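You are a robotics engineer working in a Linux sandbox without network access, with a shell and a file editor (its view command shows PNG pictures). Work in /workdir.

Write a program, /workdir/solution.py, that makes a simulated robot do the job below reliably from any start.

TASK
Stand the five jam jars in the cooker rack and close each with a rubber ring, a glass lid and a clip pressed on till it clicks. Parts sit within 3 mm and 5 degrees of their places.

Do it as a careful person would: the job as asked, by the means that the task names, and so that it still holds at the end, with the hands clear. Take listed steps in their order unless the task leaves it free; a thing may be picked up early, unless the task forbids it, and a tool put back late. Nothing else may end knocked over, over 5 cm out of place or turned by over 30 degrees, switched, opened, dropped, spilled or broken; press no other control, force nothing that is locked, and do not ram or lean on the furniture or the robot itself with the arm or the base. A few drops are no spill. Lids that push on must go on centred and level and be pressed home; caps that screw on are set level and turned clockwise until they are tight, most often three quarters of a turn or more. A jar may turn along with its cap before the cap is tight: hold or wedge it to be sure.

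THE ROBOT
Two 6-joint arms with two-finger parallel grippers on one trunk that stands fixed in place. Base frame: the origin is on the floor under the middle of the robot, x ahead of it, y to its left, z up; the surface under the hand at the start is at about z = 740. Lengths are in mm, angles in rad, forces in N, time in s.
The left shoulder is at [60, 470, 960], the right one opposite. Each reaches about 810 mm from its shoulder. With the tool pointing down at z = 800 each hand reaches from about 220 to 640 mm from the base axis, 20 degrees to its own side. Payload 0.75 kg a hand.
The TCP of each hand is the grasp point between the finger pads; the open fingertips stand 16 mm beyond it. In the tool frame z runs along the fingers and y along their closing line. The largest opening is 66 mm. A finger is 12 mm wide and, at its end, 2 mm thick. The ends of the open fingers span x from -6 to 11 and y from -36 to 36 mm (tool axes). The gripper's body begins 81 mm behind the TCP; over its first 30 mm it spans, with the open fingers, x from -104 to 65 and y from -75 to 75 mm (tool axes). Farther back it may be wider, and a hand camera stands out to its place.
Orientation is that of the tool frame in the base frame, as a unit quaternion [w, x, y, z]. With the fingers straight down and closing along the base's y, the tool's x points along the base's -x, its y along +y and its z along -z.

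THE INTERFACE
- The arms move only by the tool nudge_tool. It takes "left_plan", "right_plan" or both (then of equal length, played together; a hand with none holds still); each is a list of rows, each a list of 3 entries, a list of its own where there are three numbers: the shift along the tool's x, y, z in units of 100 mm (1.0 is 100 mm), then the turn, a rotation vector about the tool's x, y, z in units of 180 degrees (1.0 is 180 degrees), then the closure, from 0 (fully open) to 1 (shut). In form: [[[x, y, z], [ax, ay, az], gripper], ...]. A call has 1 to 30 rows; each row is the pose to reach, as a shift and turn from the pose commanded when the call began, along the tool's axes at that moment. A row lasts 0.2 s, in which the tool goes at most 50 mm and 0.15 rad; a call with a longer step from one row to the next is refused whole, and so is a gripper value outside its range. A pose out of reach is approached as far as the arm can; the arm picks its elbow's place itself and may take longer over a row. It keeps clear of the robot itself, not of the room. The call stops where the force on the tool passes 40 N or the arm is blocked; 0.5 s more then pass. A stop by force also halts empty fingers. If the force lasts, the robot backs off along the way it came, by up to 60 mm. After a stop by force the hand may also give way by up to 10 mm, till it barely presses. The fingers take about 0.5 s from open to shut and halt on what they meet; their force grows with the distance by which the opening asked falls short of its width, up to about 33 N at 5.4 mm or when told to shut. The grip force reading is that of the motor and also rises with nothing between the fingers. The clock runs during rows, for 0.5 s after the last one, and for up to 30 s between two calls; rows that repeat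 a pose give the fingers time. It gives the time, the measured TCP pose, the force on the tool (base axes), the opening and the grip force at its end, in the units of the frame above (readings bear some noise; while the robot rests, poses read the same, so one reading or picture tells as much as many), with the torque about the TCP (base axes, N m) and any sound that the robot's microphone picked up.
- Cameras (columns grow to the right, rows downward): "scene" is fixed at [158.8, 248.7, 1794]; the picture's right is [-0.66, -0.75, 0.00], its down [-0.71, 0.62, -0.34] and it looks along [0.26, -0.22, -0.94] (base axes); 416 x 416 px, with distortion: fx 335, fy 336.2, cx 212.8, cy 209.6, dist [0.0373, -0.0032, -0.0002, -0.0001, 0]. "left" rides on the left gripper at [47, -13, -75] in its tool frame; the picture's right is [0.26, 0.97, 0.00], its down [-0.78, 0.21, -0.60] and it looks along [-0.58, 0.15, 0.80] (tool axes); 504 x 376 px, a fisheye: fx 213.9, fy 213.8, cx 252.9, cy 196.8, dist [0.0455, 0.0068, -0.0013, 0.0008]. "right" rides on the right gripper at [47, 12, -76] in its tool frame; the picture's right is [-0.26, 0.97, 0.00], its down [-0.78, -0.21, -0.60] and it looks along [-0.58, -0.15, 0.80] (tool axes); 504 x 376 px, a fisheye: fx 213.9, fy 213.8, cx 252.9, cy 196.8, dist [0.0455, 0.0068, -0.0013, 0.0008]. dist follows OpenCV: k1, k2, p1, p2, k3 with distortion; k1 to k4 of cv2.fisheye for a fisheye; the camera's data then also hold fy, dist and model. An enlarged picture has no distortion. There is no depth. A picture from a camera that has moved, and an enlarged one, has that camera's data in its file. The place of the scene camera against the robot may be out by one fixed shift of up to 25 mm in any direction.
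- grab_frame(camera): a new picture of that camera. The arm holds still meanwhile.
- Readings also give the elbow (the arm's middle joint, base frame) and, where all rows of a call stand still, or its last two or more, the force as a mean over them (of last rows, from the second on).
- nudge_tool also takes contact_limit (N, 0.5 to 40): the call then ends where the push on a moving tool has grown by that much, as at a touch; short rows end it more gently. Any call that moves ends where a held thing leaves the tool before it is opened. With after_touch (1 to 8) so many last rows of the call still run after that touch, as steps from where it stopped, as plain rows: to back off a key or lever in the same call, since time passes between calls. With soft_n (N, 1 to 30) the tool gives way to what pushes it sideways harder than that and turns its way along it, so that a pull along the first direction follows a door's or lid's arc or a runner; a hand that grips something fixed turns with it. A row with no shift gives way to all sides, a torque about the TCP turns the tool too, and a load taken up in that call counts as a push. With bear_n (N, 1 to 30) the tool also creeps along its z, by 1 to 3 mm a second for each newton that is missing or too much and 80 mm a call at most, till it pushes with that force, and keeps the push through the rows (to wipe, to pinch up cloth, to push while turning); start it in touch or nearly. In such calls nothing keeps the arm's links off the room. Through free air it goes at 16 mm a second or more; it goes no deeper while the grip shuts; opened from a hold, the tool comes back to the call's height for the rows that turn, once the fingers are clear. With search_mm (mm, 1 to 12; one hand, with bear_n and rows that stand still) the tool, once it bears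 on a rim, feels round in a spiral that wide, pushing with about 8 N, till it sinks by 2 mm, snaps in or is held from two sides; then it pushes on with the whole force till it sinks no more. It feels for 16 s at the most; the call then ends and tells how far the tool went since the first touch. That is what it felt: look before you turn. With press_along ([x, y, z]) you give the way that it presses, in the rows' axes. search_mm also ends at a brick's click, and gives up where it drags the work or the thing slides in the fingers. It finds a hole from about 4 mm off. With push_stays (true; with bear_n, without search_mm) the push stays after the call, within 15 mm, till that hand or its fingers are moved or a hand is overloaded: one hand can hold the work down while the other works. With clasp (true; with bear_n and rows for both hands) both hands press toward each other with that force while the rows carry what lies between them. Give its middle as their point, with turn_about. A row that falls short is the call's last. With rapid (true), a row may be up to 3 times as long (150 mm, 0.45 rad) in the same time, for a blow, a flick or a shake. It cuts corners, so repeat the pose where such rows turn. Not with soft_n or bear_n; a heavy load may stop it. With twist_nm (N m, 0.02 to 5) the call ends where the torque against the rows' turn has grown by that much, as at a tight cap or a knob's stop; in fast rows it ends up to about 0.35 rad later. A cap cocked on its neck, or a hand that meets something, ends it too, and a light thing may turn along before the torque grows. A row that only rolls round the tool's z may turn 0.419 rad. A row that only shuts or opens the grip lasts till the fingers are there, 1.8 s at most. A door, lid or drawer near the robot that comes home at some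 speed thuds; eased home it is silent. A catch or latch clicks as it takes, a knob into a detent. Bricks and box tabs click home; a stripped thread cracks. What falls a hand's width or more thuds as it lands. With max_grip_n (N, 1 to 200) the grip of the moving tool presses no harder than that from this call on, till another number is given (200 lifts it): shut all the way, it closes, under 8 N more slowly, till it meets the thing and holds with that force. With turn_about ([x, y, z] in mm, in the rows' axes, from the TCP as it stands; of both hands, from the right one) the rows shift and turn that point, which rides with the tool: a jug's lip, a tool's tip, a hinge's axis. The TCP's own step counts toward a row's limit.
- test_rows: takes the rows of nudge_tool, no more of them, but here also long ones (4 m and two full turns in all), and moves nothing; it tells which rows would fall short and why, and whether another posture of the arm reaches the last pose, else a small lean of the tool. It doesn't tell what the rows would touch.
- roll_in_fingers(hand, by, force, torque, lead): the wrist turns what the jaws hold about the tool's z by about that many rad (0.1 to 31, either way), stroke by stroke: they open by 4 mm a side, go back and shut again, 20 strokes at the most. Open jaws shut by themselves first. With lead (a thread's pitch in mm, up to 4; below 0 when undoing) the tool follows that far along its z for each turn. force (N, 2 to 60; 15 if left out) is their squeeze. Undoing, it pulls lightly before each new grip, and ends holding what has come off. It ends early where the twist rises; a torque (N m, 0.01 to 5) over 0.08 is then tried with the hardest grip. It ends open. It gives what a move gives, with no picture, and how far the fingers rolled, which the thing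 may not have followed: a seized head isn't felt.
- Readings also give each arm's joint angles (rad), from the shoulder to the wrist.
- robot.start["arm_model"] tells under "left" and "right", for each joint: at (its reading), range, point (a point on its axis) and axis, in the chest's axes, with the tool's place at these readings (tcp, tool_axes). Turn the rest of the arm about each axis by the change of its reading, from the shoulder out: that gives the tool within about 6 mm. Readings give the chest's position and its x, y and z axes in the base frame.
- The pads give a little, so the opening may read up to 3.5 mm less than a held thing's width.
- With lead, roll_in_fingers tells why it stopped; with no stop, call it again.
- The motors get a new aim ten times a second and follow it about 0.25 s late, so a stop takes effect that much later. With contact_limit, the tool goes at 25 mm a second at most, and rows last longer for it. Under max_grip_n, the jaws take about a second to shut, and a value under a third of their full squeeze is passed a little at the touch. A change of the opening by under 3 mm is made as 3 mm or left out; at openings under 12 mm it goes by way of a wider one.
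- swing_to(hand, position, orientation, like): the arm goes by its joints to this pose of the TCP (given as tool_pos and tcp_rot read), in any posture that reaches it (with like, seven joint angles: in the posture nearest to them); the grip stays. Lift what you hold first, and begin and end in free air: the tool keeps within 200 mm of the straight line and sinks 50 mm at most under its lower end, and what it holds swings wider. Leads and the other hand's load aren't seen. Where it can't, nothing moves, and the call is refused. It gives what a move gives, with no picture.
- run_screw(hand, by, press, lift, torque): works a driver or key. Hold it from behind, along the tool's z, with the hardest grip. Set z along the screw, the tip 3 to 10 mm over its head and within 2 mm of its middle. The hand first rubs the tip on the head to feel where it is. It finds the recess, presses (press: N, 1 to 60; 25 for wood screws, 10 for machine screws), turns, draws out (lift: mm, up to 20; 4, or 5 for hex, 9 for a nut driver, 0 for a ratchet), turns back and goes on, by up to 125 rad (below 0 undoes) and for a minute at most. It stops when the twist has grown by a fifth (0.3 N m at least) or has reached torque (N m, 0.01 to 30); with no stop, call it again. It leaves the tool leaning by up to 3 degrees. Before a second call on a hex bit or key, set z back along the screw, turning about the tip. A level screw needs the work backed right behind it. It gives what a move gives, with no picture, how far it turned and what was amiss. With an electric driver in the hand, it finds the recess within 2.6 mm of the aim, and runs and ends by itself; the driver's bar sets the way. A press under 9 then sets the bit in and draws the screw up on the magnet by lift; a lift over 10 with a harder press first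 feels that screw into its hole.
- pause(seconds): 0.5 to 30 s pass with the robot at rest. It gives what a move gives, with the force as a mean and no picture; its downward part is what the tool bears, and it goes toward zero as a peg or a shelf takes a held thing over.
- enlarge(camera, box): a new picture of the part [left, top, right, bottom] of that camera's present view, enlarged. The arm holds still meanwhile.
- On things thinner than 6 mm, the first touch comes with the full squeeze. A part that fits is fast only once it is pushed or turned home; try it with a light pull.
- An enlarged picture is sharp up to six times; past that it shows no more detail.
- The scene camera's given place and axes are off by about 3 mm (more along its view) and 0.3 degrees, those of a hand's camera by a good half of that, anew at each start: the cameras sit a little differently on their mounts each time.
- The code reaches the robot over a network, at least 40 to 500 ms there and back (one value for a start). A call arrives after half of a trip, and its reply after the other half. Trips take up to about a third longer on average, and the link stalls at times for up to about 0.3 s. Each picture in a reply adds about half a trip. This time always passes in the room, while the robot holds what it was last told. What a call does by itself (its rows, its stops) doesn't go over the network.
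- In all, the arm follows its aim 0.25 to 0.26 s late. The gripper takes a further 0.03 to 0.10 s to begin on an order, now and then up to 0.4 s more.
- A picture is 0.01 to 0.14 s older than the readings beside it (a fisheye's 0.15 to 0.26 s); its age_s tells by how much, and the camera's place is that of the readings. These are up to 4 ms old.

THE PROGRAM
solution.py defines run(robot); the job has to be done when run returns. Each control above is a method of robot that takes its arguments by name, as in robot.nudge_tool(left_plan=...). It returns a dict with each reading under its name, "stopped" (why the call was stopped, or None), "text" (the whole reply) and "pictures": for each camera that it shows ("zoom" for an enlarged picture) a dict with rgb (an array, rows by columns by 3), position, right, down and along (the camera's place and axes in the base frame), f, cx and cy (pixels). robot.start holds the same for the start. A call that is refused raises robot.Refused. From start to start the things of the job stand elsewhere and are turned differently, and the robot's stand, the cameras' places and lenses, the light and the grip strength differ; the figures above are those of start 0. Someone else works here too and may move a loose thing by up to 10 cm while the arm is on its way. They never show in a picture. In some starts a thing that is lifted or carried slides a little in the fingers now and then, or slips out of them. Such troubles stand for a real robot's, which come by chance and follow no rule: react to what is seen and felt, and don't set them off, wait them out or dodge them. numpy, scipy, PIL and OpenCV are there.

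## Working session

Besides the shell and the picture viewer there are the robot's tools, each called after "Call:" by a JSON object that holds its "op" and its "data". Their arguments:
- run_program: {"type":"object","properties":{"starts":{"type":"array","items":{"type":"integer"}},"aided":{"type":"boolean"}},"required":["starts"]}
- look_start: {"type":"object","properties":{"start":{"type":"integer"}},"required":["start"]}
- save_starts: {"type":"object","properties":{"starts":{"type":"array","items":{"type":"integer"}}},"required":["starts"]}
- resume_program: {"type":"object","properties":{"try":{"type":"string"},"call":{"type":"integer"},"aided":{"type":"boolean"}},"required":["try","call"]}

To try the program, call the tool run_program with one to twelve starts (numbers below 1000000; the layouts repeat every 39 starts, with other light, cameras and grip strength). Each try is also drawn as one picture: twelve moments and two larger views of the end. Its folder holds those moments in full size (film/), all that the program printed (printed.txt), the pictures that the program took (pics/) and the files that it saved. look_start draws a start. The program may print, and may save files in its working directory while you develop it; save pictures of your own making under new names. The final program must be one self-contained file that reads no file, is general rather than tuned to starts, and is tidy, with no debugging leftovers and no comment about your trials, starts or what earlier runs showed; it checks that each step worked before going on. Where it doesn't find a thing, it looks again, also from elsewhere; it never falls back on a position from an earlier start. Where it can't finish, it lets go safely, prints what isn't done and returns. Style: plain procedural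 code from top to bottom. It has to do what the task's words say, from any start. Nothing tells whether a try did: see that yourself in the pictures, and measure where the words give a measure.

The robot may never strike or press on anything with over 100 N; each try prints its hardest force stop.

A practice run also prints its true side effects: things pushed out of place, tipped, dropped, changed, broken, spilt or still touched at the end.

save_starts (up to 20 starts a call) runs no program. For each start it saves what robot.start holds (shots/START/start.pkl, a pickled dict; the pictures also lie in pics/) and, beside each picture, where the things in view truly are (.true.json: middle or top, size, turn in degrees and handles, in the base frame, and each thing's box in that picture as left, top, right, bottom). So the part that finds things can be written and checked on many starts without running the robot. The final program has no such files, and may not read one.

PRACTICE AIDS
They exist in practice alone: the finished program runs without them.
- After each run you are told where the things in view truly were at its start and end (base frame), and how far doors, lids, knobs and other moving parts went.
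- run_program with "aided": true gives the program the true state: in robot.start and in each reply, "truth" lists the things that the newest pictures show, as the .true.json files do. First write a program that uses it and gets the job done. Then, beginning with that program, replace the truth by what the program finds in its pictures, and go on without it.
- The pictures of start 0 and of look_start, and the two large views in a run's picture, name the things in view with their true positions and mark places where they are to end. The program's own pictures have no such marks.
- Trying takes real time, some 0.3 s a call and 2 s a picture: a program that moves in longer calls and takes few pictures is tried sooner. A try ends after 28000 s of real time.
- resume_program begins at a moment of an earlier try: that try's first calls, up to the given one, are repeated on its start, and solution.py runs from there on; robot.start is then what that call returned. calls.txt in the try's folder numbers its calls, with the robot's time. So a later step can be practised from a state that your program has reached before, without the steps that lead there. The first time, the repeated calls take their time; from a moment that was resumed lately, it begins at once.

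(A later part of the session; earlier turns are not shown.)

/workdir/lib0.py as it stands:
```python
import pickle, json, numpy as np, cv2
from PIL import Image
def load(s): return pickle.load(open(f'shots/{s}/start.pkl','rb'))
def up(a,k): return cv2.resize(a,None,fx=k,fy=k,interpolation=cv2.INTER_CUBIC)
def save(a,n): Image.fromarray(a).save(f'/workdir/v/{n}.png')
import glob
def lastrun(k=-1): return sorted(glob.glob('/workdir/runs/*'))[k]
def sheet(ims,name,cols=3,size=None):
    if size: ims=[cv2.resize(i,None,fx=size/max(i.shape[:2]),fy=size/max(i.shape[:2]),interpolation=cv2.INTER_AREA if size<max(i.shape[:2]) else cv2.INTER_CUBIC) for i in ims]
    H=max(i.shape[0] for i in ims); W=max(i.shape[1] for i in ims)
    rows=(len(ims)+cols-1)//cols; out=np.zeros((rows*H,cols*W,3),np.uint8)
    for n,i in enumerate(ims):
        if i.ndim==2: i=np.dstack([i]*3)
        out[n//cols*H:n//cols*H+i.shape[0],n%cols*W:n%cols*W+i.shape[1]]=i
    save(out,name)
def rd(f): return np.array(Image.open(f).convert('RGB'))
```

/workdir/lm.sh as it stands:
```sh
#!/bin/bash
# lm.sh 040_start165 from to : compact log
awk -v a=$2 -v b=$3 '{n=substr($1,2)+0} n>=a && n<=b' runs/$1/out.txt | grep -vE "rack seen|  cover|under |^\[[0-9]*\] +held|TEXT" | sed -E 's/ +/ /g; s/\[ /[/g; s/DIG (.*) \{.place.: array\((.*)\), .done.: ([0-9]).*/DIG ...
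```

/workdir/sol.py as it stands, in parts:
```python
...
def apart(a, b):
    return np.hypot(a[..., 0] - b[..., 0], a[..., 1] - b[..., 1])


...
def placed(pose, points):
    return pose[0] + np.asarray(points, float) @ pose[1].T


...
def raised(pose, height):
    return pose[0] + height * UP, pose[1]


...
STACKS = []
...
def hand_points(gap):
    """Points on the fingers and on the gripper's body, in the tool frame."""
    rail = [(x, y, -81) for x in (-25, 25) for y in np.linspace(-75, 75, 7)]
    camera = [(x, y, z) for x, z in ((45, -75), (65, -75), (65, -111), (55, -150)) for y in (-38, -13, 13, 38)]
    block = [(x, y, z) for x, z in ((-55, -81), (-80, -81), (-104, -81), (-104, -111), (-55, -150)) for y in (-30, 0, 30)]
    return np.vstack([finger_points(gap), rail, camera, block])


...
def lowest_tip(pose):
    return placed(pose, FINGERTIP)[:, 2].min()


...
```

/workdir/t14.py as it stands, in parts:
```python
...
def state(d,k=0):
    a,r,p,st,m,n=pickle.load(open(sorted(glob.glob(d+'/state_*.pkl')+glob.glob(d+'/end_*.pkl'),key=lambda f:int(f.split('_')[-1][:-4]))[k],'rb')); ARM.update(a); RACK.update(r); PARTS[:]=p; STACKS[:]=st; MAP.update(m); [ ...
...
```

View /workdir/runs/044_start159/film.png

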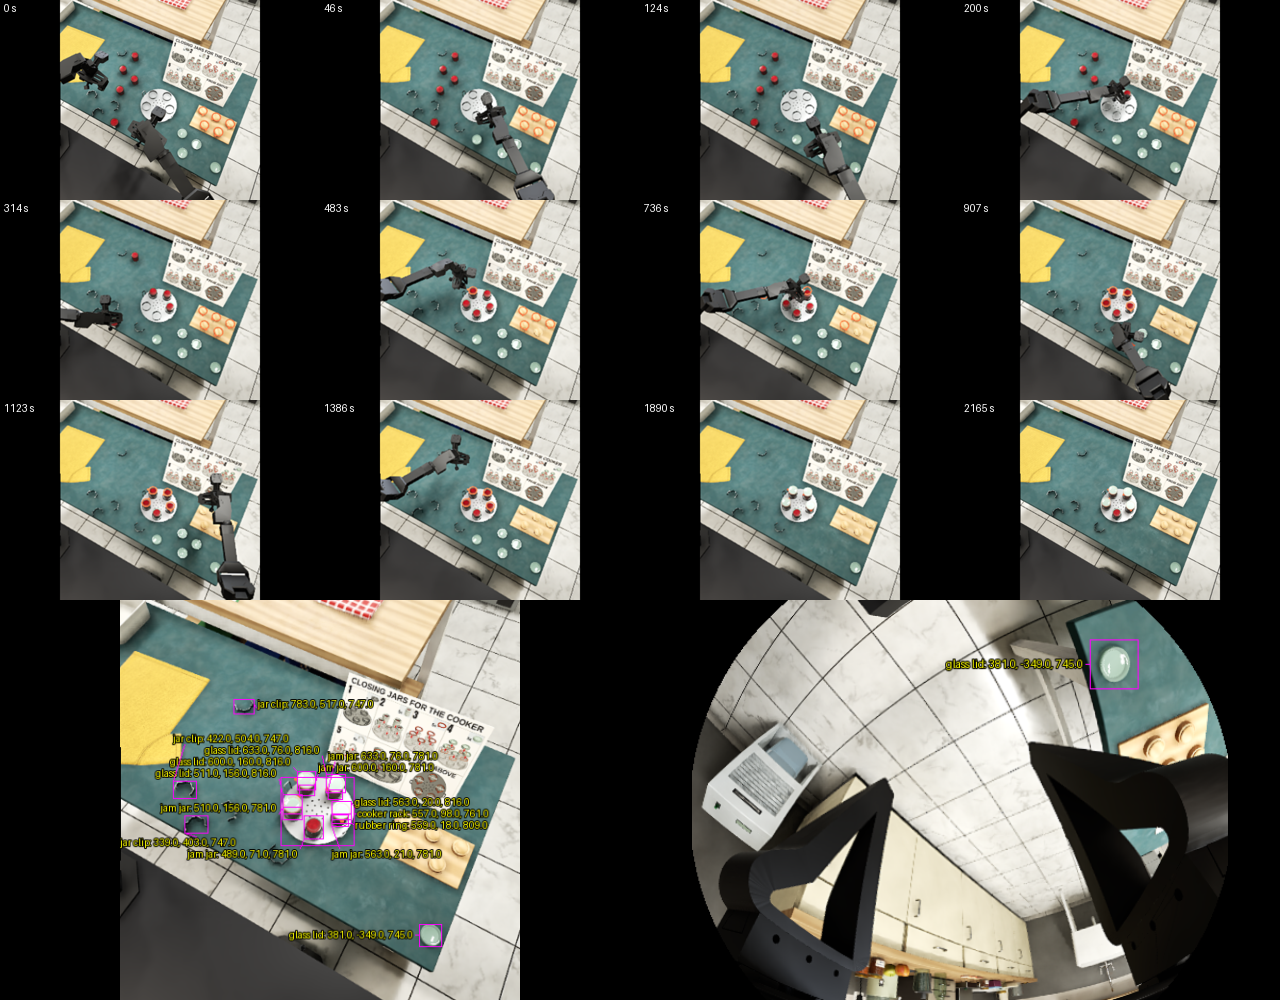

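```bash
cd /workdir; cat show2.py; cat lg.py; python3 lg.py 44_159/l/655:672; python3 show2.py 4 330 44_159/650:700
```

```text
import pickle,sys
from sol import *
from lib0 import *
ims=[]; C={}
for a in sys.argv[3:]:
    r,c=a.split('/'); r='runs/0'+r.replace('_','_start')
    if r not in C: C[r]=pickle.load(open(r+'/views.pkl','rb'))
    for v in C[r]:
        if int(c.split(':')[0])<=v['call']<=int(c.split(':')[-1]):
            im=v['rgb'].copy()
            for kind,pose in v.get('fits',[]):
                for p in project(v,placed(pose,solid_outline(kind,(v["place"]-pose[0])@pose[1])[0][::3])): cv2.circle(im,tuple(np.int32(np.clip(p,-9,999).round())),1,(0,0,255),-1)
            cv2.putText(im,f"{a.split('/')[0]} {v['call']} {v['tag']}",(5,22),0,.7,(255,255,0),2); ims.append(im)
sheet(ims,'a',int(sys.argv[1]),int(sys.argv[2]))
import pickle,sys,numpy as np
np.set_printoptions(precision=1,suppress=True,linewidth=200)
for a in sys.argv[1:]:
    r,h,c=a.split('/'); lo,hi=map(int,c.split(':')); L=pickle.load(open('runs/0'+r.replace('_','_start')+'/log.pkl','rb')); h={'l':'left','r':'right'}[h]; print(a)
    for e in L:
        if lo<=e['call']<=hi: r=e['rep']; print(e['call'],e['n'][:5],np.array(r[h+'_tool_pos']),np.array(r[h+'_force']),r[h+'_finger_gap'],r['time'])
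44_159/l/655:672
656 nudge [375.8 -86.8 795.8] [-0.7  1.1  1.9] 31.9 931.0
657 nudge [375.5 -89.  776.6] [-4.   5.8  1.5] 31.9 932.6
658 nudge [375.8 -88.3 768.3] [-2.4  4.7  2.2] 31.9 934.2
659 nudge [375.6 -88.1 759.6] [-2.7  5.5  1.2] 31.9 935.9
660 nudge [376.8 -88.6 753.8] [-2.9  5.4  2.8] 31.9 937.5
661 nudge [375.6 -90.1 753.6] [-2.9  3.7  2.6] 10.9 938.9
662 nudge [375.3 -91.  784.2] [ 2.4 -4.6 -2.5] 10.9 941.0
663 nudge [374.4 -91.2 869.2] [ 0.  -0.5 -2.4] 0.0 942.6
664 nudge [375.  -91.8 870.4] [ 0.4 -1.8  0.3] 31.9 944.0
665 nudge [374.7 -91.2 870.1] [-1.7  0.4 -1.4] 66.1 945.5
666 nudge [376.  -94.3 909.3] [-0.8  0.8 -2.4] 66.1 946.9
667 swing [ 282.7  541.4 1010.1] [3.  1.1 1.1] 66.1 949.3
668 nudge [ 282.4  541.3 1010. ] [ 2.  -0.8  1.7] 66.1 950.2
669 swing [ 282.1  541.  1009.9] [2.7 0.9 1. ] 66.1 952.5
670 nudge [ 282.   541.  1009.8] [2.3 0.9 1.3] 66.1 953.4
672 swing [ 281.4  541.  1009.2] [ 1.8 -0.3  1.4] 66.1 957.8
```

View /workdir/v/a.png

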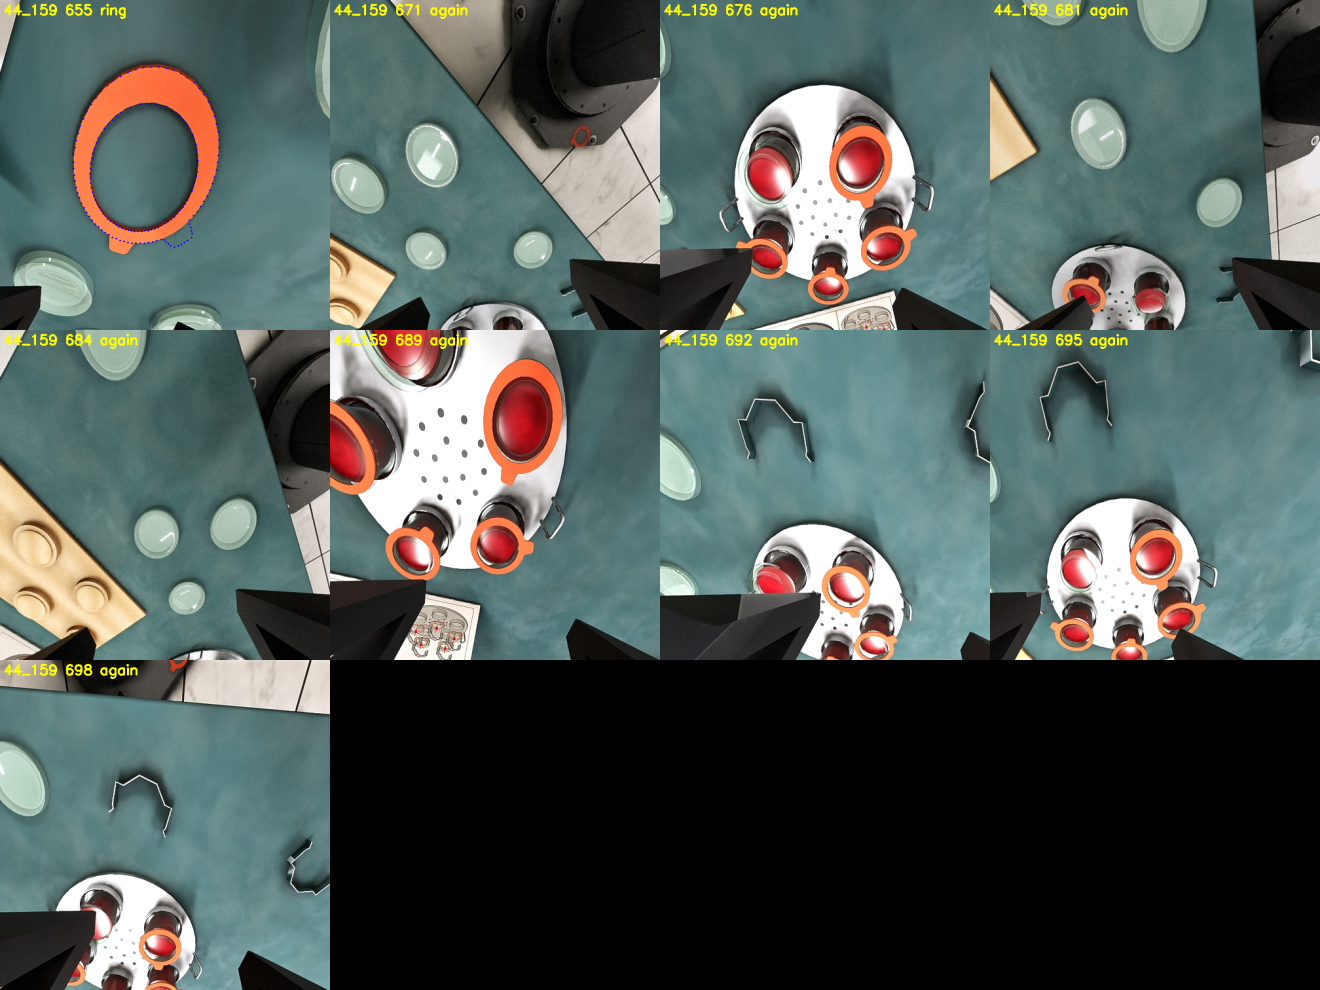

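```bash
cd /workdir; ./lm.sh 044_start173 860 1480 115 | grep -vE "down True|stray 0.[012]"
```

```text
[861] grip lid 54.5 miss [0.9 0.8 -0.3] F [-2. -1.5 2.5] 54.5
[867] INJECT [471. -32.8 748. ]
[869] PUT FAILED 0.0
[879] sight lid 0.0 [0.2 1.1 -7.1] deg [12.7 -1.5 -0.3]
[879] sight lid 0.0 [0.2 -0. -3. ] deg [0. 0. 0.]
[879] sight lid 0.0 [-1.4 0.1 -3.2] deg [0. 0. 0.]
[883] sight lid 0.81 [0.2 0.3 2. ] deg [0. 0. 0.]
[883] DIG lid [460.3 -85.3 750. ] stack [468.4, -140.6, 748. ] done 2
[883] MOVE ring right 20 32 5.74 [468.4 -140.6 808. ] -> [390. -280. 746.] relay
[887] sight ring 1.04 [-0.1 -0.2 -0.1] deg [0. 0. 0.]
[893] grip ring 11.8 miss [0.6 -1.1 0.3] F [-1.4 -1.2 1.7] 12.39
[909] sight ring 1.02 [3.5 0.5 -5.9] deg [0. 0. 0.]
[909] MOVE jar right 20 66 3.66 [468.4 -140.6 748. ] -> [310. -220. 740.] relay
[914] sight jar 0.8 [1. -0.5 0.1] deg [0. 0. -43.6]
[921] grip jar 54.7 miss [0.9 0.9 0.2] F [0.6 0.4 3.6] 54.7
[935] sight jar 0.97 [-0.5 0.1 -0.2] deg [0. 0. 90.]
[935] MOVE lid right 20 66 6.62 [460.3 -85.3 750. ] -> [330. -400. 740.] relay
[940] sight lid 0.86 [-0.9 -0.2 -0.8] deg [0. 0. 0.]
[944] NOT GRIPPED [4.6 5.6 9.3] F [-2.2 -0.8 8.1]
[950] MOVE lid right 20 66 6.94 [459.4 -85.4 749.2] -> [330. -400. 740.] relay
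[954] sight lid 0.88 [0.5 -0.4 0.4] deg [0. 0. 0.]
[958] NOT GRIPPED [2.5 3.8 8.7] F [-1.8 -0.6 9.4]
[964] MOVE lid right 20 66 6.56 [459.9 -85.8 749.6] -> [330. -400. 740.] relay
[968] sight lid 0.88 [0.1 0.2 0.3] deg [0. 0. 0.]
[972] NOT GRIPPED [2.2 3.3 5.5] F [0. -0.1 5. ]
[978] DIG lid [460.1 -85.6 749.9] stack [523.7, -69.3, 748. ] done 3
[978] MOVE lid right 20 66 3.84 [523.7 -69.3 810. ] -> [330. -400. 740.] relay
[982] sight lid 0.98 [-0.1 -0.2 0.8] deg [0. 0. -74.8]
[988] grip lid 54.3 miss [1.2 1.1 0.7] F [1.5 0.8 3.9] 13.14
[1000] sight lid 0.88 [3.7 -0.9 -0.1] deg [0. 0. -30.]
[1000] MOVE ring right 20 32 16.2 [523.7 -69.3 808. ] -> [390. 100. 746.] relay
[1005] sight ring 1.03 [0.6 0.4 0.8] deg [0. 0. 0.]
[1011] grip ring 11.8 miss [0.7 0.7 -0.8] F [2.1 0.6 3.3] 13.07
[1026] sight ring 1.04 [0.9 1.3 -5. ] deg [0. 0. 0.]
[1026] MOVE jar right 32 66 5.6 [523.7 -69.3 748. ] -> [470. 100. 740.] relay
[1031] sight jar 0.87 [-0.2 2.6 0.4] deg [0. 0. 0.]
[1037] grip jar 54.9 miss [0.1 -0. -1. ] F [-1.6 -1.1 2.7] 54.9
[1052] sight jar 0.91 [0.8 -1.2 0.8] deg [-0. -0. -90.]
[1052] DIG lid [460.1 -85.6 749.9] stack [388.2, -25.2, 748. ] done 2
[1052] MOVE ring left 20 32 6.1 [388.2 -25.2 808. ] -> [470. 320. 746.] relay
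[1059] sight ring 1.02 [-0.4 -0.2 -1.5] deg [0. 0. 0.]
[1066] grip ring 11.2 miss [-0.5 -0.9 0.9] F [0. -0.2 2.4] 12.73
[1080] sight ring 1.04 [1.9 1.7 -6.4] deg [0. 0. 0.]
[1080] MOVE jar left 20 66 3.63 [388.2 -25.2 748. ] -> [510. 220. 740.] relay
[1085] sight jar 0.76 [-0.1 0.5 -0.7] deg [0. 0. 0.]
[1091] grip jar 54.7 miss [-1. 0.5 -0.1] F [-0.8 1. 3.4] 54.7
[1105] sight jar 0.79 [2.2 0. -0.4] deg [0. 0. 180.]
[1105] DIG lid [460.1 -85.6 749.9] stack [384.3, -115.4, 748. ] done 2
[1105] DIG lid [460.1 -85.6 749.9] stack [472.5, 5.2, 748. ] done 3
[1105] MOVE lid left 32 66 4.1 [472.5 5.2 810. ] -> [430. 400. 740.] relay
[1110] sight lid 0.86 [0.1 0.3 0.6] deg [0. 0. 0.]
[1115] grip lid 54.7 miss [0.6 -0.3 0.6] F [-0.5 -0. 2.7] 12.78
[1129] sight lid 0.78 [-0.2 0.5 0. ] deg [0. 0. 0.]
[1129] MOVE jar right 20 66 0.33 [309.5 -219.9 739.8] -> [468.4 -140.6 748. ] seat
[1136] sight jar 0.97 [-0.2 0.1 -0.1] deg [0. 0. 90.]
[1142] grip jar 54.7 miss [0.5 0.3 -0.1] F [0. -0.4 2.5] 54.7
[1158] sight jar 0.81 [0.3 0.9 0.4] deg [0. 0. 0.]
[1158] MOVE jar right 32 66 1.05 [470.8 98.8 740.8] -> [523.7 -69.3 748. ] seat
[1163] sight jar 0.89 [0.2 -0.2 0.1] deg [-0. -0. -90.]
[1169] grip jar 55.1 miss [0.5 0.3 1.8] F [-2.6 -3. 2.4] 55.1
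[1185] sight jar 0.87 [1.1 1.8 0.6] deg [0. 0. 0.]
[1185] MOVE jar left 20 66 0.36 [512.2 220. 739.6] -> [388.2 -25.2 748. ] seat
[1192] sight jar 0.8 [-0.2 0.3 0.2] deg [0. 0. 0.]
[1198] grip jar 54.7 miss [0.6 -0.5 -0.5] F [-0.4 0.2 3. ] 54.7
[1214] sight jar 0.77 [0.9 0.2 -0.2] deg [0. 0. 150.]
[1214] MOVE ring right 0 32 2.63 [393.5 -279.5 740.1] -> [524.4 -66.7 808. ] seat
[1221] sight ring 1.02 [0.3 -0.2 0.4] deg [0. 0. 0.]
[1227] grip ring 12.3 miss [0.7 1. 1.9] F [-2.8 -1.3 5.6] 12.3
[1242] sight ring 1.02 [-0.1 -0.5 0.9] deg [0. 0. 0.]
[1242] MOVE ring left 32 32 2.69 [471.9 321.7 739.6] -> [387.6 -24.2 808. ] seat
[1249] sight ring 1.02 [-0.1 -0.2 0.4] deg [0. 0. 0.]
[1255] grip ring 11.6 miss [1.1 -0.5 2.3] F [-5.3 1.8 5. ] 11.6
[1271] sight ring 1.02 [1. -0.6 -0.6] deg [0. 0. 0.]
[1271] MOVE ring right 32 17 9.19 [390.9 101.3 741. ] -> [370. -280. 746.] relay
[1278] sight ring 1.02 [-0.2 0.1 -0.5] deg [0. 0. 0.]
[1284] grip ring 4.4 miss [-0.2 1.2 2.2] F [-1. -2.4 2.8] 4.4
[1299] sight ring 1.02 [-0.6 -0.5 -5.7] deg [0. 0. 0.]
[1299] MOVE ring right 0 32 2.31 [369.4 -280.5 740.3] -> [470.6 -140. 808. ] seat
[1304] sight ring 1.01 [0.2 -0. -0.1] deg [0. 0. 0.]
[1310] grip ring 12.2 miss [0.3 -0.2 1.6] F [-2.3 -2.4 8. ] 12.2
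[1325] sight ring 1.02 [0.5 0.3 0.4] deg [0. 0. 0.]
[1325] DIG lid [460.1 -85.6 749.9] stack [470.8, -139.8, 748. ] done 2
[1325] MOVE ring right 20 32 5.8 [470.8 -139.8 808. ] -> [390. -280. 746.] relay
[1330] sight ring 1.04 [-0.1 -0. -0.4] deg [0. 0. 0.]
[1336] grip ring 11.8 miss [-0.2 -0.7 -0.4] F [-0.2 -0.6 3. ] 12.59
[1349] sight ring 1.03 [2.1 0.1 -6.1] deg [0. 0. 0.]
[1349] MOVE jar right 20 66 3.62 [470.8 -139.8 748. ] -> [310. -220. 740.] relay
[1354] sight jar 0.82 [-0.3 1.5 -0.1] deg [-0. -0. -90.1]
[1360] grip jar 54.9 miss [-0.4 0.3 0.3] F [-0.1 -0. 4.2] 54.9
[1374] sight jar 0.96 [-1. 0.4 -0. ] deg [0. 0. 45.]
[1374] MOVE lid right 20 66 10.78 [460.1 -85.6 749.9] -> [390. 100. 740.] relay
[1379] sight lid 0.88 [0.3 0.1 0.2] deg [0. 0. 0.]
[1383] NOT GRIPPED [5.2 6.7 13.2] F [-1.1 1.1 11.3]
[1389] MOVE lid right 20 66 10.7 [460.4 -85.5 750.1] -> [390. 100. 740.] relay
[1393] sight lid 0.87 [0.1 -0. -0.1] deg [0. 0. 0.]
[1400] NOT GRIPPED [5.4 9.2 12.6] F [0.5 1.3 12.5]
[1406] MOVE lid right 20 66 10.74 [460.5 -85.5 750. ] -> [390. 100. 740.] relay
[1410] sight lid 0.86 [-0.2 -0.2 -0.2] deg [0. 0. 0.]
[1414] NOT GRIPPED [4.6 8.5 12.4] F [0.6 0.5 8.8]
[1420] DIG lid [460.3 -85.6 749.7] stack [523.8, -66.9, 748. ] done 2
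[1420] MOVE ring right 20 32 16.2 [523.8 -66.9 808. ] -> [390. 100. 746.] relay
[1424] sight ring 1.02 [-0.3 -0.3 0.1] deg [0. 0. 0.]
[1430] grip ring 11.0 miss [0.8 -0.5 0.2] F [0.7 -0.1 1.6] 12.58
[1443] sight ring 1.04 [0.6 2.1 -4.7] deg [0. 0. 0.]
[1443] MOVE jar right 32 66 5.11 [523.8 -66.9 748. ] -> [470. 100. 740.] relay
[1448] sight jar 0.86 [-1.2 0.4 0.6] deg [0. 0. -75.]
[1456] grip jar 54.9 miss [0.9 -0. -0.2] F [-1.8 -1.3 2.4] 54.9
[1471] sight jar 0.91 [0.4 0.7 1.4] deg [-0. -0. -90.]
[1471] DIG lid [460.3 -85.6 749.7] stack [384.3, -115.4, 748. ] done 2
[1471] DIG lid [460.3 -85.6 749.7] stack [388.2, -24.4, 748. ] done 2
[1471] MOVE ring left 20 32 8.17 [388.2 -24.4 808. ] -> [490. 260. 746.] relay
[1478] sight ring 1.02 [0.2 -0.6 -1. ] deg [0. 0. 0.]
```

```bash
cd /workdir; python3 lg.py 44_173/r/940:945 44_173/r/1379:1384; python3 show2.py 4 330 44_173/935:976 44_173/1379:1420
```

```text
44_173/r/940:945
941 nudge [ 457.2 -109.8  799.8] [ 0.7 -0.3  1.3] 65.7 1320.1
942 nudge [ 454.3 -111.3  787. ] [-3.  -3.   0.4] 65.7 1321.7
943 nudge [ 455.7 -110.   781.1] [-1.  -1.2  1.7] 65.7 1323.0
944 nudge [ 460.9 -104.6  776.7] [-1.7 -1.4  8.3] 65.9 1324.8
945 nudge [ 460.9 -104.6  776.7] [-1.3 -0.9  8. ] 65.9 1326.0
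44_173/r/1379:1384
1380 nudge [ 455.7 -109.3  800. ] [ 0.  -0.1  0.7] 65.9 1968.0
1381 nudge [ 456.5 -109.8  791.9] [-0.7  0.8  0.6] 65.9 1969.6
1382 nudge [ 456.8 -109.7  782.5] [-1.5 -1.1  4.2] 65.9 1971.1
1383 nudge [ 462.6 -103.6  781.4] [-1.1  1.1 11.3] 65.9 1972.9
1384 nudge [ 462.5 -103.3  781.1] [-1.1  0.4 10.7] 65.9 1974.1
```

View /workdir/v/a.png

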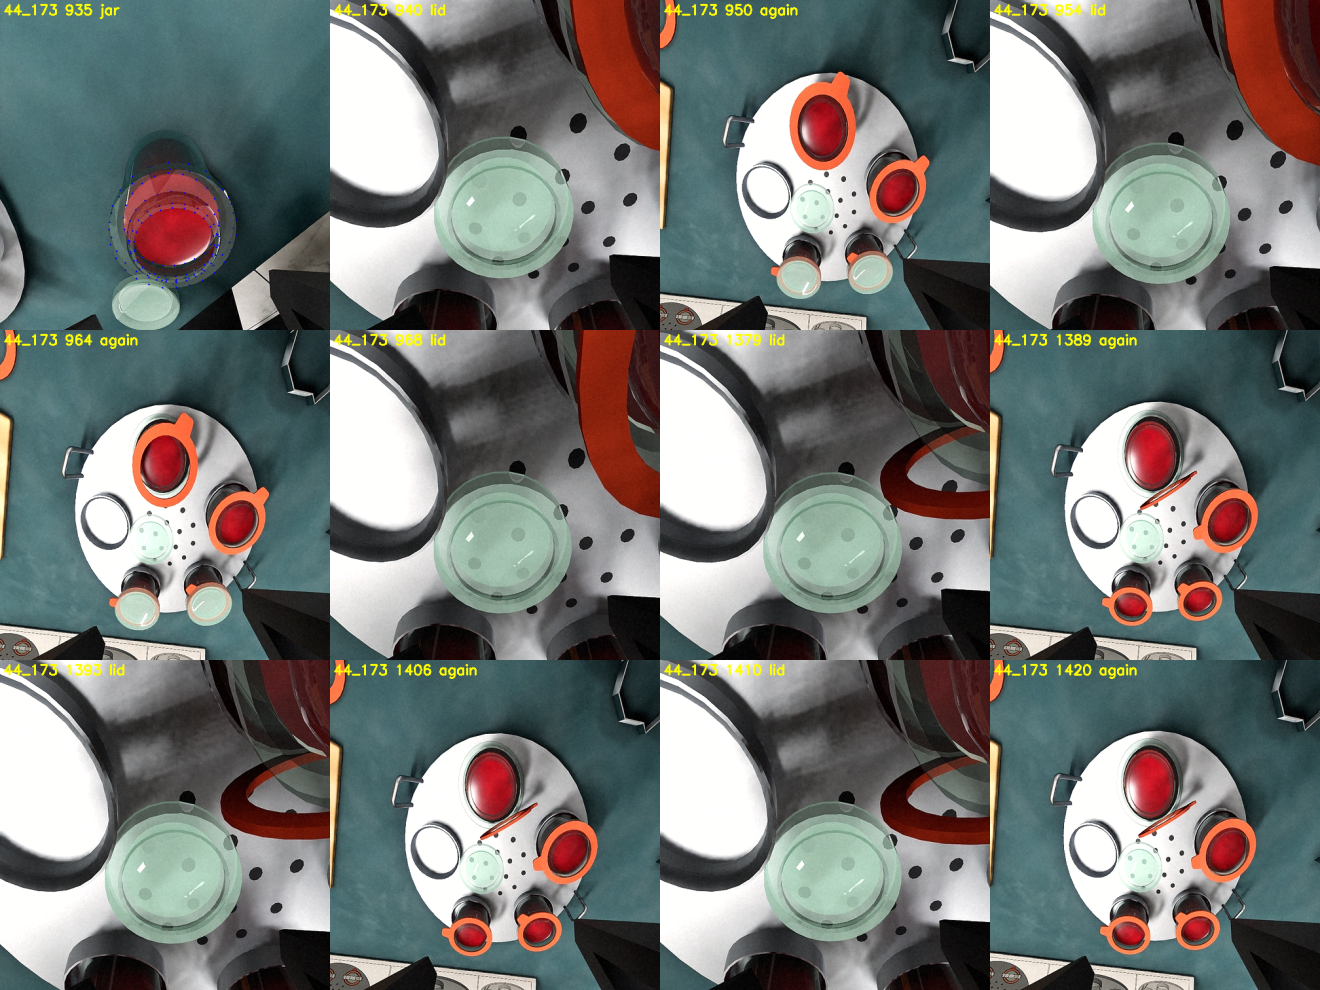

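```bash
cd /workdir; cat > t74.py <<'E'
import pickle
from sol import *
from t14 import state
np.set_printoptions(precision=1,suppress=True,linewidth=200)
state('runs/044_start173',-1)
V={v['call']:v for v in pickle.load(open('runs/044_start173/views.pkl','rb'))}
def dense(gap):
    return np.array([(x, s * y, 16 - back) for s in (-1, 1) for back in np.arange(0,67,3.)
                     for x in np.linspace(-1.35 - 0.36 * back, 9 + 0.1 * back,9) for y in np.linspace(gap / 2, gap / 2 + 2 + min(0.55 * back, 30),5)])
for c,done in ((940,None),(1379,None)):
    tool=V[c]['tool']; tool=raised(tool,752-lowest_tip(tool))
    print(c,tool[0],tool[1][:,2],tool[1][:,1])
    for s in STACKS:
        cyl=np.array([[*s['place'][:2],29.5,814]])
        P=(tool[0][None],tool[1][None])
        w=placed(tool,dense(66)); d=np.maximum(apart(w,cyl[0])-29.5,w[:,2]-814)
        w2=placed(tool,hand_points(66)); d2=np.maximum(apart(w2,cyl[0])-29.5,w2[:,2]-814)
        print('  ',s['place'],round(d2.min(),1),hand_points(66)[d2.argmin()],round(d.min(),1),dense(66)[d.argmin()])
E
OMP_NUM_THREADS=1 python3 t74.py; cat exp/body.py | head -30; ls geo*.py
```

```text
940 [459.7 -86.6 770.1] [ 0.2  0.3 -0.9] [-0.9  0.5  0. ]
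   [524.8 -66.  748. ] 14.6 [-11.4 -50.4 -12. ] 14.3 [-17.6 -46.4 -29. ]
   [472.7   5.4 748. ] 49.6 [-25.1  33.  -50. ] 49.6 [-25.1  33.  -50. ]
   [387.7 -23.6 748. ] 6.1 [-17.9  60.3 -30. ] 2.0 [-20.8  64.7 -38. ]
   [ 384.3 -115.4  748. ] 5.0 [ 15.6  65.  -50. ] 2.0 [ 15.6  49.  -50. ]
   [ 473.4 -140.7  748. ] -11.5 [ 13.6 -33.  -30. ] -14.6 [ 14.1 -40.5 -35. ]
1379 [459.9 -84.8 770.1] [ 0.2  0.3 -0.9] [-0.9  0.5  0. ]
   [524.8 -66.  748. ] 12.8 [-11.4 -50.4 -12. ] 12.4 [-25.1 -49.  -50. ]
   [472.7   5.4 748. ] 47.8 [-25.1  33.  -50. ] 47.8 [-25.1  33.  -50. ]
   [387.7 -23.6 748. ] 4.9 [-17.9  60.3 -30. ] 0.7 [-20.8  64.7 -38. ]
   [ 384.3 -115.4  748. ] 5.3 [ 65.  38. -75.] 3.6 [ 15.6  49.  -50. ]
   [ 473.4 -140.7  748. ] -9.6 [ 13.6 -33.  -30. ] -12.9 [ 14.4 -40.9 -38. ]
def main(robot):
    set_up_arms(robot); park(robot,'right'); park(robot,'left')
    rng=np.random.default_rng(0); out=[]
    for k in range(260):
        hand=['left','right'][k%2]; s=SIDE[hand]
        for _ in range(200):
            y=s*rng.uniform(-420,160); z=rng.uniform(745,960); az=heading(np.array([250,y,0])-shoulder(hand))+rng.uniform(-1.3,1.3); lean=np.radians(rng.uniform(-45,55)); roll=rng.choice([0,0,0,rng.uniform(-1.5,1.5)])
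            x0=rng.uniform(330,420)
            poses=[(np.array([x,y,z]),aim(az,lean)@rot_z(roll)) for x in x0-10*np.arange(29)]
            qs=[joints_for(hand,p) for p in poses]
            ok=[joint_margin(q)>0.02 for q in qs]
            n=ok.index(False) if False in ok else 29
            if n>14: break
        poses=poses[:n]; place,axes=ARM[hand]['sent']
        rows=[[(axes.T@(p-place)/100).tolist(),(turn_vector(axes.T@a)/np.pi).tolist(),0.0] for p,a in poses]
        try: r=robot.r.test_rows(**{hand+'_plan':rows}); t=r['text']
        except robot.Refused as e: t='REFUSED '+str(e); r={}
        out.append((hand,poses,t,{k:v for k,v in r.items() if k!='text'}))
    pickle.dump(out,open('body.pkl','wb'))
geo1.py
geo2.py
geo3.py
geo4.py
geo5.py
geo6.py
```

```bash
cd /workdir; ./lm.sh 044_start174 1030 1310 115 | grep -vE "down True|stray 0.[012]"; python3 show2.py 5 265 44_174/1060:1215
```

```text
[1031] grip jar 54.6 miss [1.3 0.7 0.5] F [-1.3 -0.6 2.8] 54.6
[1047] sight jar 0.88 [1.6 1.6 -0.2] deg [-0. -0. -165.]
[1047] MOVE ring right 32 32 3.3 [412. -296.5 740.9] -> [522.5 -69.4 808. ] seat
[1052] sight ring 1.02 [-0.5 0.2 -0.5] deg [0. 0. 0.]
[1059] grip ring 12.2 miss [2.8 2.7 2.5] F [-4.6 -2.1 7.2] 12.2
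[1070] STOP stopped in row 3 (right hand): the held thing left the tool; the commanded pose is now the measured one
[1070] down False miss [-0.2 -1.3 -1.4] F [-1.4 0.3 2.4] 0.0
[1071] PUT FAILED 0.0
[1080] stray 0.98 [515.3 -72.3 810.2]
[1086] sight ring 1.02 [-2.3 -1.2 6.3] deg [0. 0. 0.]
[1089] MOVE ring right 20 32 38.18 [512.9 -73.5 816.5] -> [522.5 -69.4 808. ] seat
[1093] sight ring 0.99 [2. 1.4 -3.6] deg [0. 0. 0.]
[1099] grip ring 9.8 miss [1.5 -0.2 -2.3] F [5.3 4.8 3.7] 12.27
[1100] STOP stopped in row 3 (right hand): the held thing left the tool; the commanded pose is now the measured one
[1100] PUT FAILED 0.0
[1107] stray 0.86 [483.7 -119.4 743.9]
[1113] sight ring 1.02 [0.4 0. 0.9] deg [0. 0. 0.]
[1116] MOVE ring right 20 17 8.62 [484.1 -119.4 744.8] -> [430. -360. 746.] relay
[1120] sight ring 0.99 [-0.2 0.7 3.2] deg [0. 0. 0.]
[1127] NOT GRIPPED [9.6 4.5 33.5] F [-12.5 -13.2 33.7]
[1134] DIG ring [483.9 -118.7 748. ] stack [527. , -64.2, 748. ] done 1
[1134] MOVE jar right 20 66 3.52 [527. -64.2 748. ] -> [410. -140. 740.] relay
[1138] upset jar 0.56 [32.9 34.2 16.2] deg [-43.8 -71.7 130.7]
[1138] sight jar 0.71 [-1.1 -1. 0.2] deg [0. 0. 74.]
[1145] grip jar 54.9 miss [0. 0.3 -0.4] F [-0.1 -0.3 2.8] 54.9
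[1159] sight jar 0.86 [0.9 2.3 -0.5] deg [0. 0. 0.]
[1159] MOVE ring right 43 32 8.28 [483.9 -118.7 748. ] -> [440.8 -50.2 808. ] seat
[1164] sight ring 1.02 [6.6 3.1 0.6] deg [0. 0. 0.]
[1170] NOT GRIPPED [1.6 2.1 8.2] F [-5.1 -3.4 8.8]
[1179] MOVE ring right 20 32 5.15 [490.5 -115.6 748.6] -> [440.8 -50.2 808. ] seat
[1185] sight ring 1.0 [-0.1 -0.2 -0.2] deg [0. 0. 0.]
[1190] NOT GRIPPED [2.7 1.7 6.8] F [-5.8 -4.4 5.6]
[1199] MOVE ring right 20 32 5.15 [490.4 -115.8 748.4] -> [440.8 -50.2 808. ] seat
[1205] sight ring 1.0 [-0.2 0.3 -0.1] deg [0. 0. 0.]
[1210] NOT GRIPPED [1.2 0.6 6.5] F [-4.3 -2.8 7.7]
[1219] DIG ring [490.3 -115.5 748.4] stack [440.8, -50.2, 748. ] done 1
[1219] MOVE jar right 20 66 3.38 [440.8 -50.2 748. ] -> [410. -300. 740.] relay
[1225] sight jar 0.87 [0.5 0.2 -0.3] deg [0. 0. 0.]
[1231] grip jar 54.9 miss [-0.6 -0.1 0.4] F [-0.7 -0.3 3.8] 54.9
[1245] sight jar 0.86 [1.4 0.5 0.2] deg [0. 0. 0.]
[1245] MOVE ring right 20 32 6.15 [490.3 -115.5 748.4] -> [450. -400. 746.] relay
[1250] sight ring 1.0 [-0.1 -0.2 0. ] deg [0. 0. 0.]
[1255] NOT GRIPPED [1.8 1.8 6.6] F [-5.9 -3.5 7.1]
[1264] MOVE ring right 20 32 6.14 [490.2 -115.7 748.4] -> [450. -400. 746.] relay
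[1270] sight ring 1.0 [-0.3 0. -0. ] deg [0. 0. 0.]
[1278] NOT GRIPPED [2.9 1.9 6.4] F [-6.5 -3.9 9. ]
[1287] MOVE ring right 20 32 6.14 [489.9 -115.6 748.3] -> [450. -400. 746.] relay
[1293] sight ring 1.0 [0.4 -0.1 0. ] deg [0. 0. 0.]
[1298] NOT GRIPPED [1.6 1.3 6.5] F [-5.2 -3.6 7.6]
[1307] DIG ring [490.3 -115.7 748.4] stack [566.9, 14.3, 748. ] done 2
[1307] MOVE ring right 32 32 16.2 [566.9 14.3 808. ] -> [390. -380. 746.] relay
```

View /workdir/v/a.png

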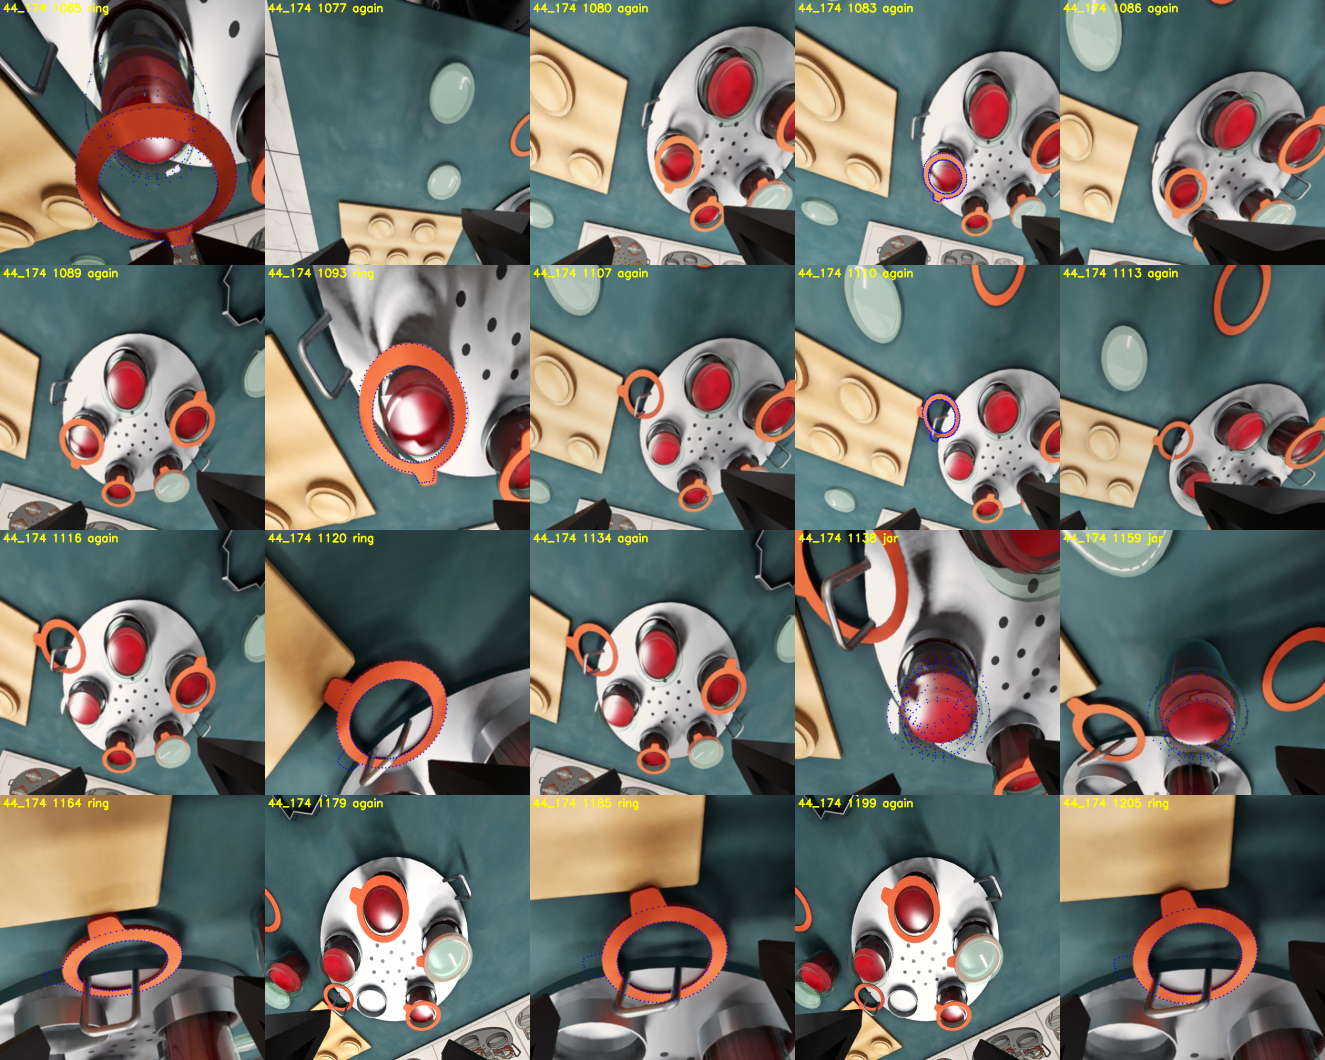

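```bash
cd /workdir; ./lm.sh 044_start168 815 900 115 | grep -vE "down True|stray 0.[012]"; ./lm.sh 044_start168 1440 2130 115 | grep -vE "down True|stray 0.[012]|sight (jar|ring) (0.[789]|1)|grip" | head -90
```

```text
[819] grip lid 54.7 miss [1.9 -1. 0.4] F [-1.6 -0.5 3.3] 54.7
[821] SWING REFUSED [0.8 0.7 1.2 0.3 0.3 -0.3]
[824] INJECT [543.2 13.2 748. ]
[826] PUT FAILED 0.0
[838] sight lid 0.0 [-2.4 1.7 -3. ] deg [0. 0. 0.]
[838] sight lid 0.0 [1.6 -1.1 -9.5] deg [-7.3 -10.2 -0. ]
[838] sight lid 0.0 [-1.9 4.1 -2.2] deg [0. 0. 0.]
[838] sight lid 0.0 [-2.1 1.6 -3.1] deg [0. 0. 0.]
[852] sight lid 0.49 [1.5 0.7 0.2] deg [0. 0. 0.]
[863] MOVE lid right 53 66 3.55 [377.2 -190.3 740. ] -> [620.6 4.2 810. ] seat
[867] sight lid 0.86 [-0.6 0.4 -0.4] deg [0. 0. 0.]
[873] grip lid 54.7 miss [0.9 1.1 0.7] F [-1.2 -1. 2.7] 54.7
[875] SWING REFUSED [0.7 1. 0.8 0.3 0.5 -0.3]
[889] sight lid 0.89 [0.8 -0.3 0.3] deg [0. 0. 15.]
[889] MOVE lid right 32 66 0.8 [450.8 -329.1 740. ] -> [487. 60.7 810. ] seat
[895] sight lid 0.88 [0.7 0.7 -0.2] deg [0. 0. 0.]
[1458] NO MOVE lid []
[1466] sight lid 0.0 [-2. 3.8 -2.4] deg [0. 0. 0.]
[1474] sight lid 0.73 [-1.3 -5.2 0.4] deg [0. 0. 0.]
[1474] DIG lid [546. 11.8 748.4] stack [561. , -59.8, 748. ] done 3
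[1474] MOVE lid right 32 66 4.18 [561. -59.8 810. ] -> [390. 60. 740.] relay
[1480] sight lid 0.8 [-0.1 -0.2 0.5] deg [0. 0. 0.]
[1497] sight lid 0.8 [1.2 -0.3 0.4] deg [-0. -0. -105.]
[1497] MOVE ring right 20 32 8.01 [561. -59.8 808. ] -> [450. -260. 746.] relay
[1523] MOVE jar right 32 66 4.49 [561. -59.8 748. ] -> [390. -220. 740.] relay
[1549] DIG lid [546. 11.8 748.4] stack [573.2, 80.4, 748. ] done 3
[1549] MOVE lid left 20 66 3.63 [573.2 80.4 810. ] -> [350. -20. 740.] relay
[1556] sight lid 0.93 [-0.1 0.1 0.7] deg [0. 0. 0.]
[1575] sight lid 0.85 [1.8 -2.2 0.1] deg [0. 0. 45.]
[1575] MOVE ring left 20 32 7.99 [573.2 80.4 808. ] -> [470. 380. 746.] relay
[1589] STOP stopped in row 5 (left hand): the held thing left the tool; the commanded pose is now the measured one
[1589] PUT FAILED 0.0
[1594] stray 0.66 [551.1 136.7 764.2]
[1603] MOVE jar left 20 66 4.06 [573.2 80.4 748. ] -> [390. 140. 740.] relay
[1629] DIG lid [546. 11.8 748.4] stack [621.5, 4. , 748. ] done 3
[1629] MOVE lid left 43 66 6.54 [621.5 4. 810. ] -> [470. 380. 740.] relay
[1634] sight lid 0.88 [0.3 0.7 0.7] deg [-0. -0. -150.7]
[1653] sight lid 0.77 [-0.4 -0.1 -0.1] deg [0. 0. 120.]
[1653] MOVE ring right 43 32 19.72 [621.5 4. 808. ] -> [410. -340. 746.] relay
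[1684] MOVE jar left 43 66 8.72 [621.5 4. 748. ] -> [390. -120. 740.] relay
[1712] DIG lid [546. 11.8 748.4] stack [487.9, 60.9, 748. ] done 3
[1712] MOVE lid left 20 66 3.64 [487.9 60.9 810. ] -> [370. 400. 740.] relay
[1717] sight lid 0.91 [0. 0.4 0.6] deg [-0. -0. -132.7]
[1735] sight lid 0.89 [1.8 -0.2 0.2] deg [0. 0. 0.]
[1735] MOVE ring right 20 32 16.18 [487.9 60.9 808. ] -> [330. -360. 746.] relay
[1761] MOVE jar right 32 66 4.84 [487.9 60.9 748. ] -> [490. -160. 740.] relay
[1786] DIG lid [546. 11.8 748.4] stack [480.6, -27.7, 748. ] done 2
[1786] MOVE ring right 32 32 11.14 [480.6 -27.7 808. ] -> [330. -280. 746.] relay
[1812] MOVE jar right 32 66 0.75 [388.6 -120.4 739.8] -> [561. -59.8 748. ] seat
[1839] MOVE jar left 43 66 2.17 [391.1 141.5 739.6] -> [621.5 4. 748. ] seat
[1870] MOVE jar right 20 66 3.53 [490.6 -160.6 740. ] -> [350. -100. 740.] relay
[1899] MOVE jar left 32 66 0.39 [350.5 -99.9 739.6] -> [573.2 80.4 748. ] seat
[1929] MOVE jar right 32 66 0.91 [390.6 -220.9 739.5] -> [487.9 60.9 748. ] seat
[1960] MOVE ring right 0 32 7.8 [454.4 -262.9 739.7] -> [480.6 -27.7 808. ] seat
[1987] MOVE ring left 32 32 2.05 [481.4 -27.2 807.9] -> [573.4 80.6 808. ] seat
[2004] STOP stopped (left hand): the held thing left the tool; the commanded pose is now the measured one
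[2004] PUT FAILED 0.0
[2011] stray 0.96 [554.9 19.1 758.5]
[2022] DIG ring [554.9 19.5 758.4] stack [573.4, 80.6, 748. ] done 1
[2022] MOVE jar left 20 66 3.99 [573.4 80.6 748. ] -> [390. 140. 740.] relay
[2048] DIG ring [554.9 19.5 758.4] stack [619.6, 6. , 748. ] done 1
[2048] MOVE jar left 43 66 7.92 [619.6 6. 748. ] -> [390. -120. 740.] relay
[2073] DIG ring [554.9 19.5 758.4] stack [563.7, -60.5, 748. ] done 1
[2073] MOVE jar right 32 66 4.51 [563.7 -60.5 748. ] -> [430. -220. 740.] relay
[2101] DIG ring [554.9 19.5 758.4] stack [485. , 62.2, 748. ] done 1
[2101] MOVE jar right 32 66 5.2 [485. 62.2 748. ] -> [350. -200. 740.] relay
[2126] DIG ring [554.9 19.5 758.4] stack [480.6, -27.7, 748. ] done 1
[2126] MOVE jar right 20 66 3.27 [480.6 -27.7 748. ] -> [490. -160. 740.] relay
```

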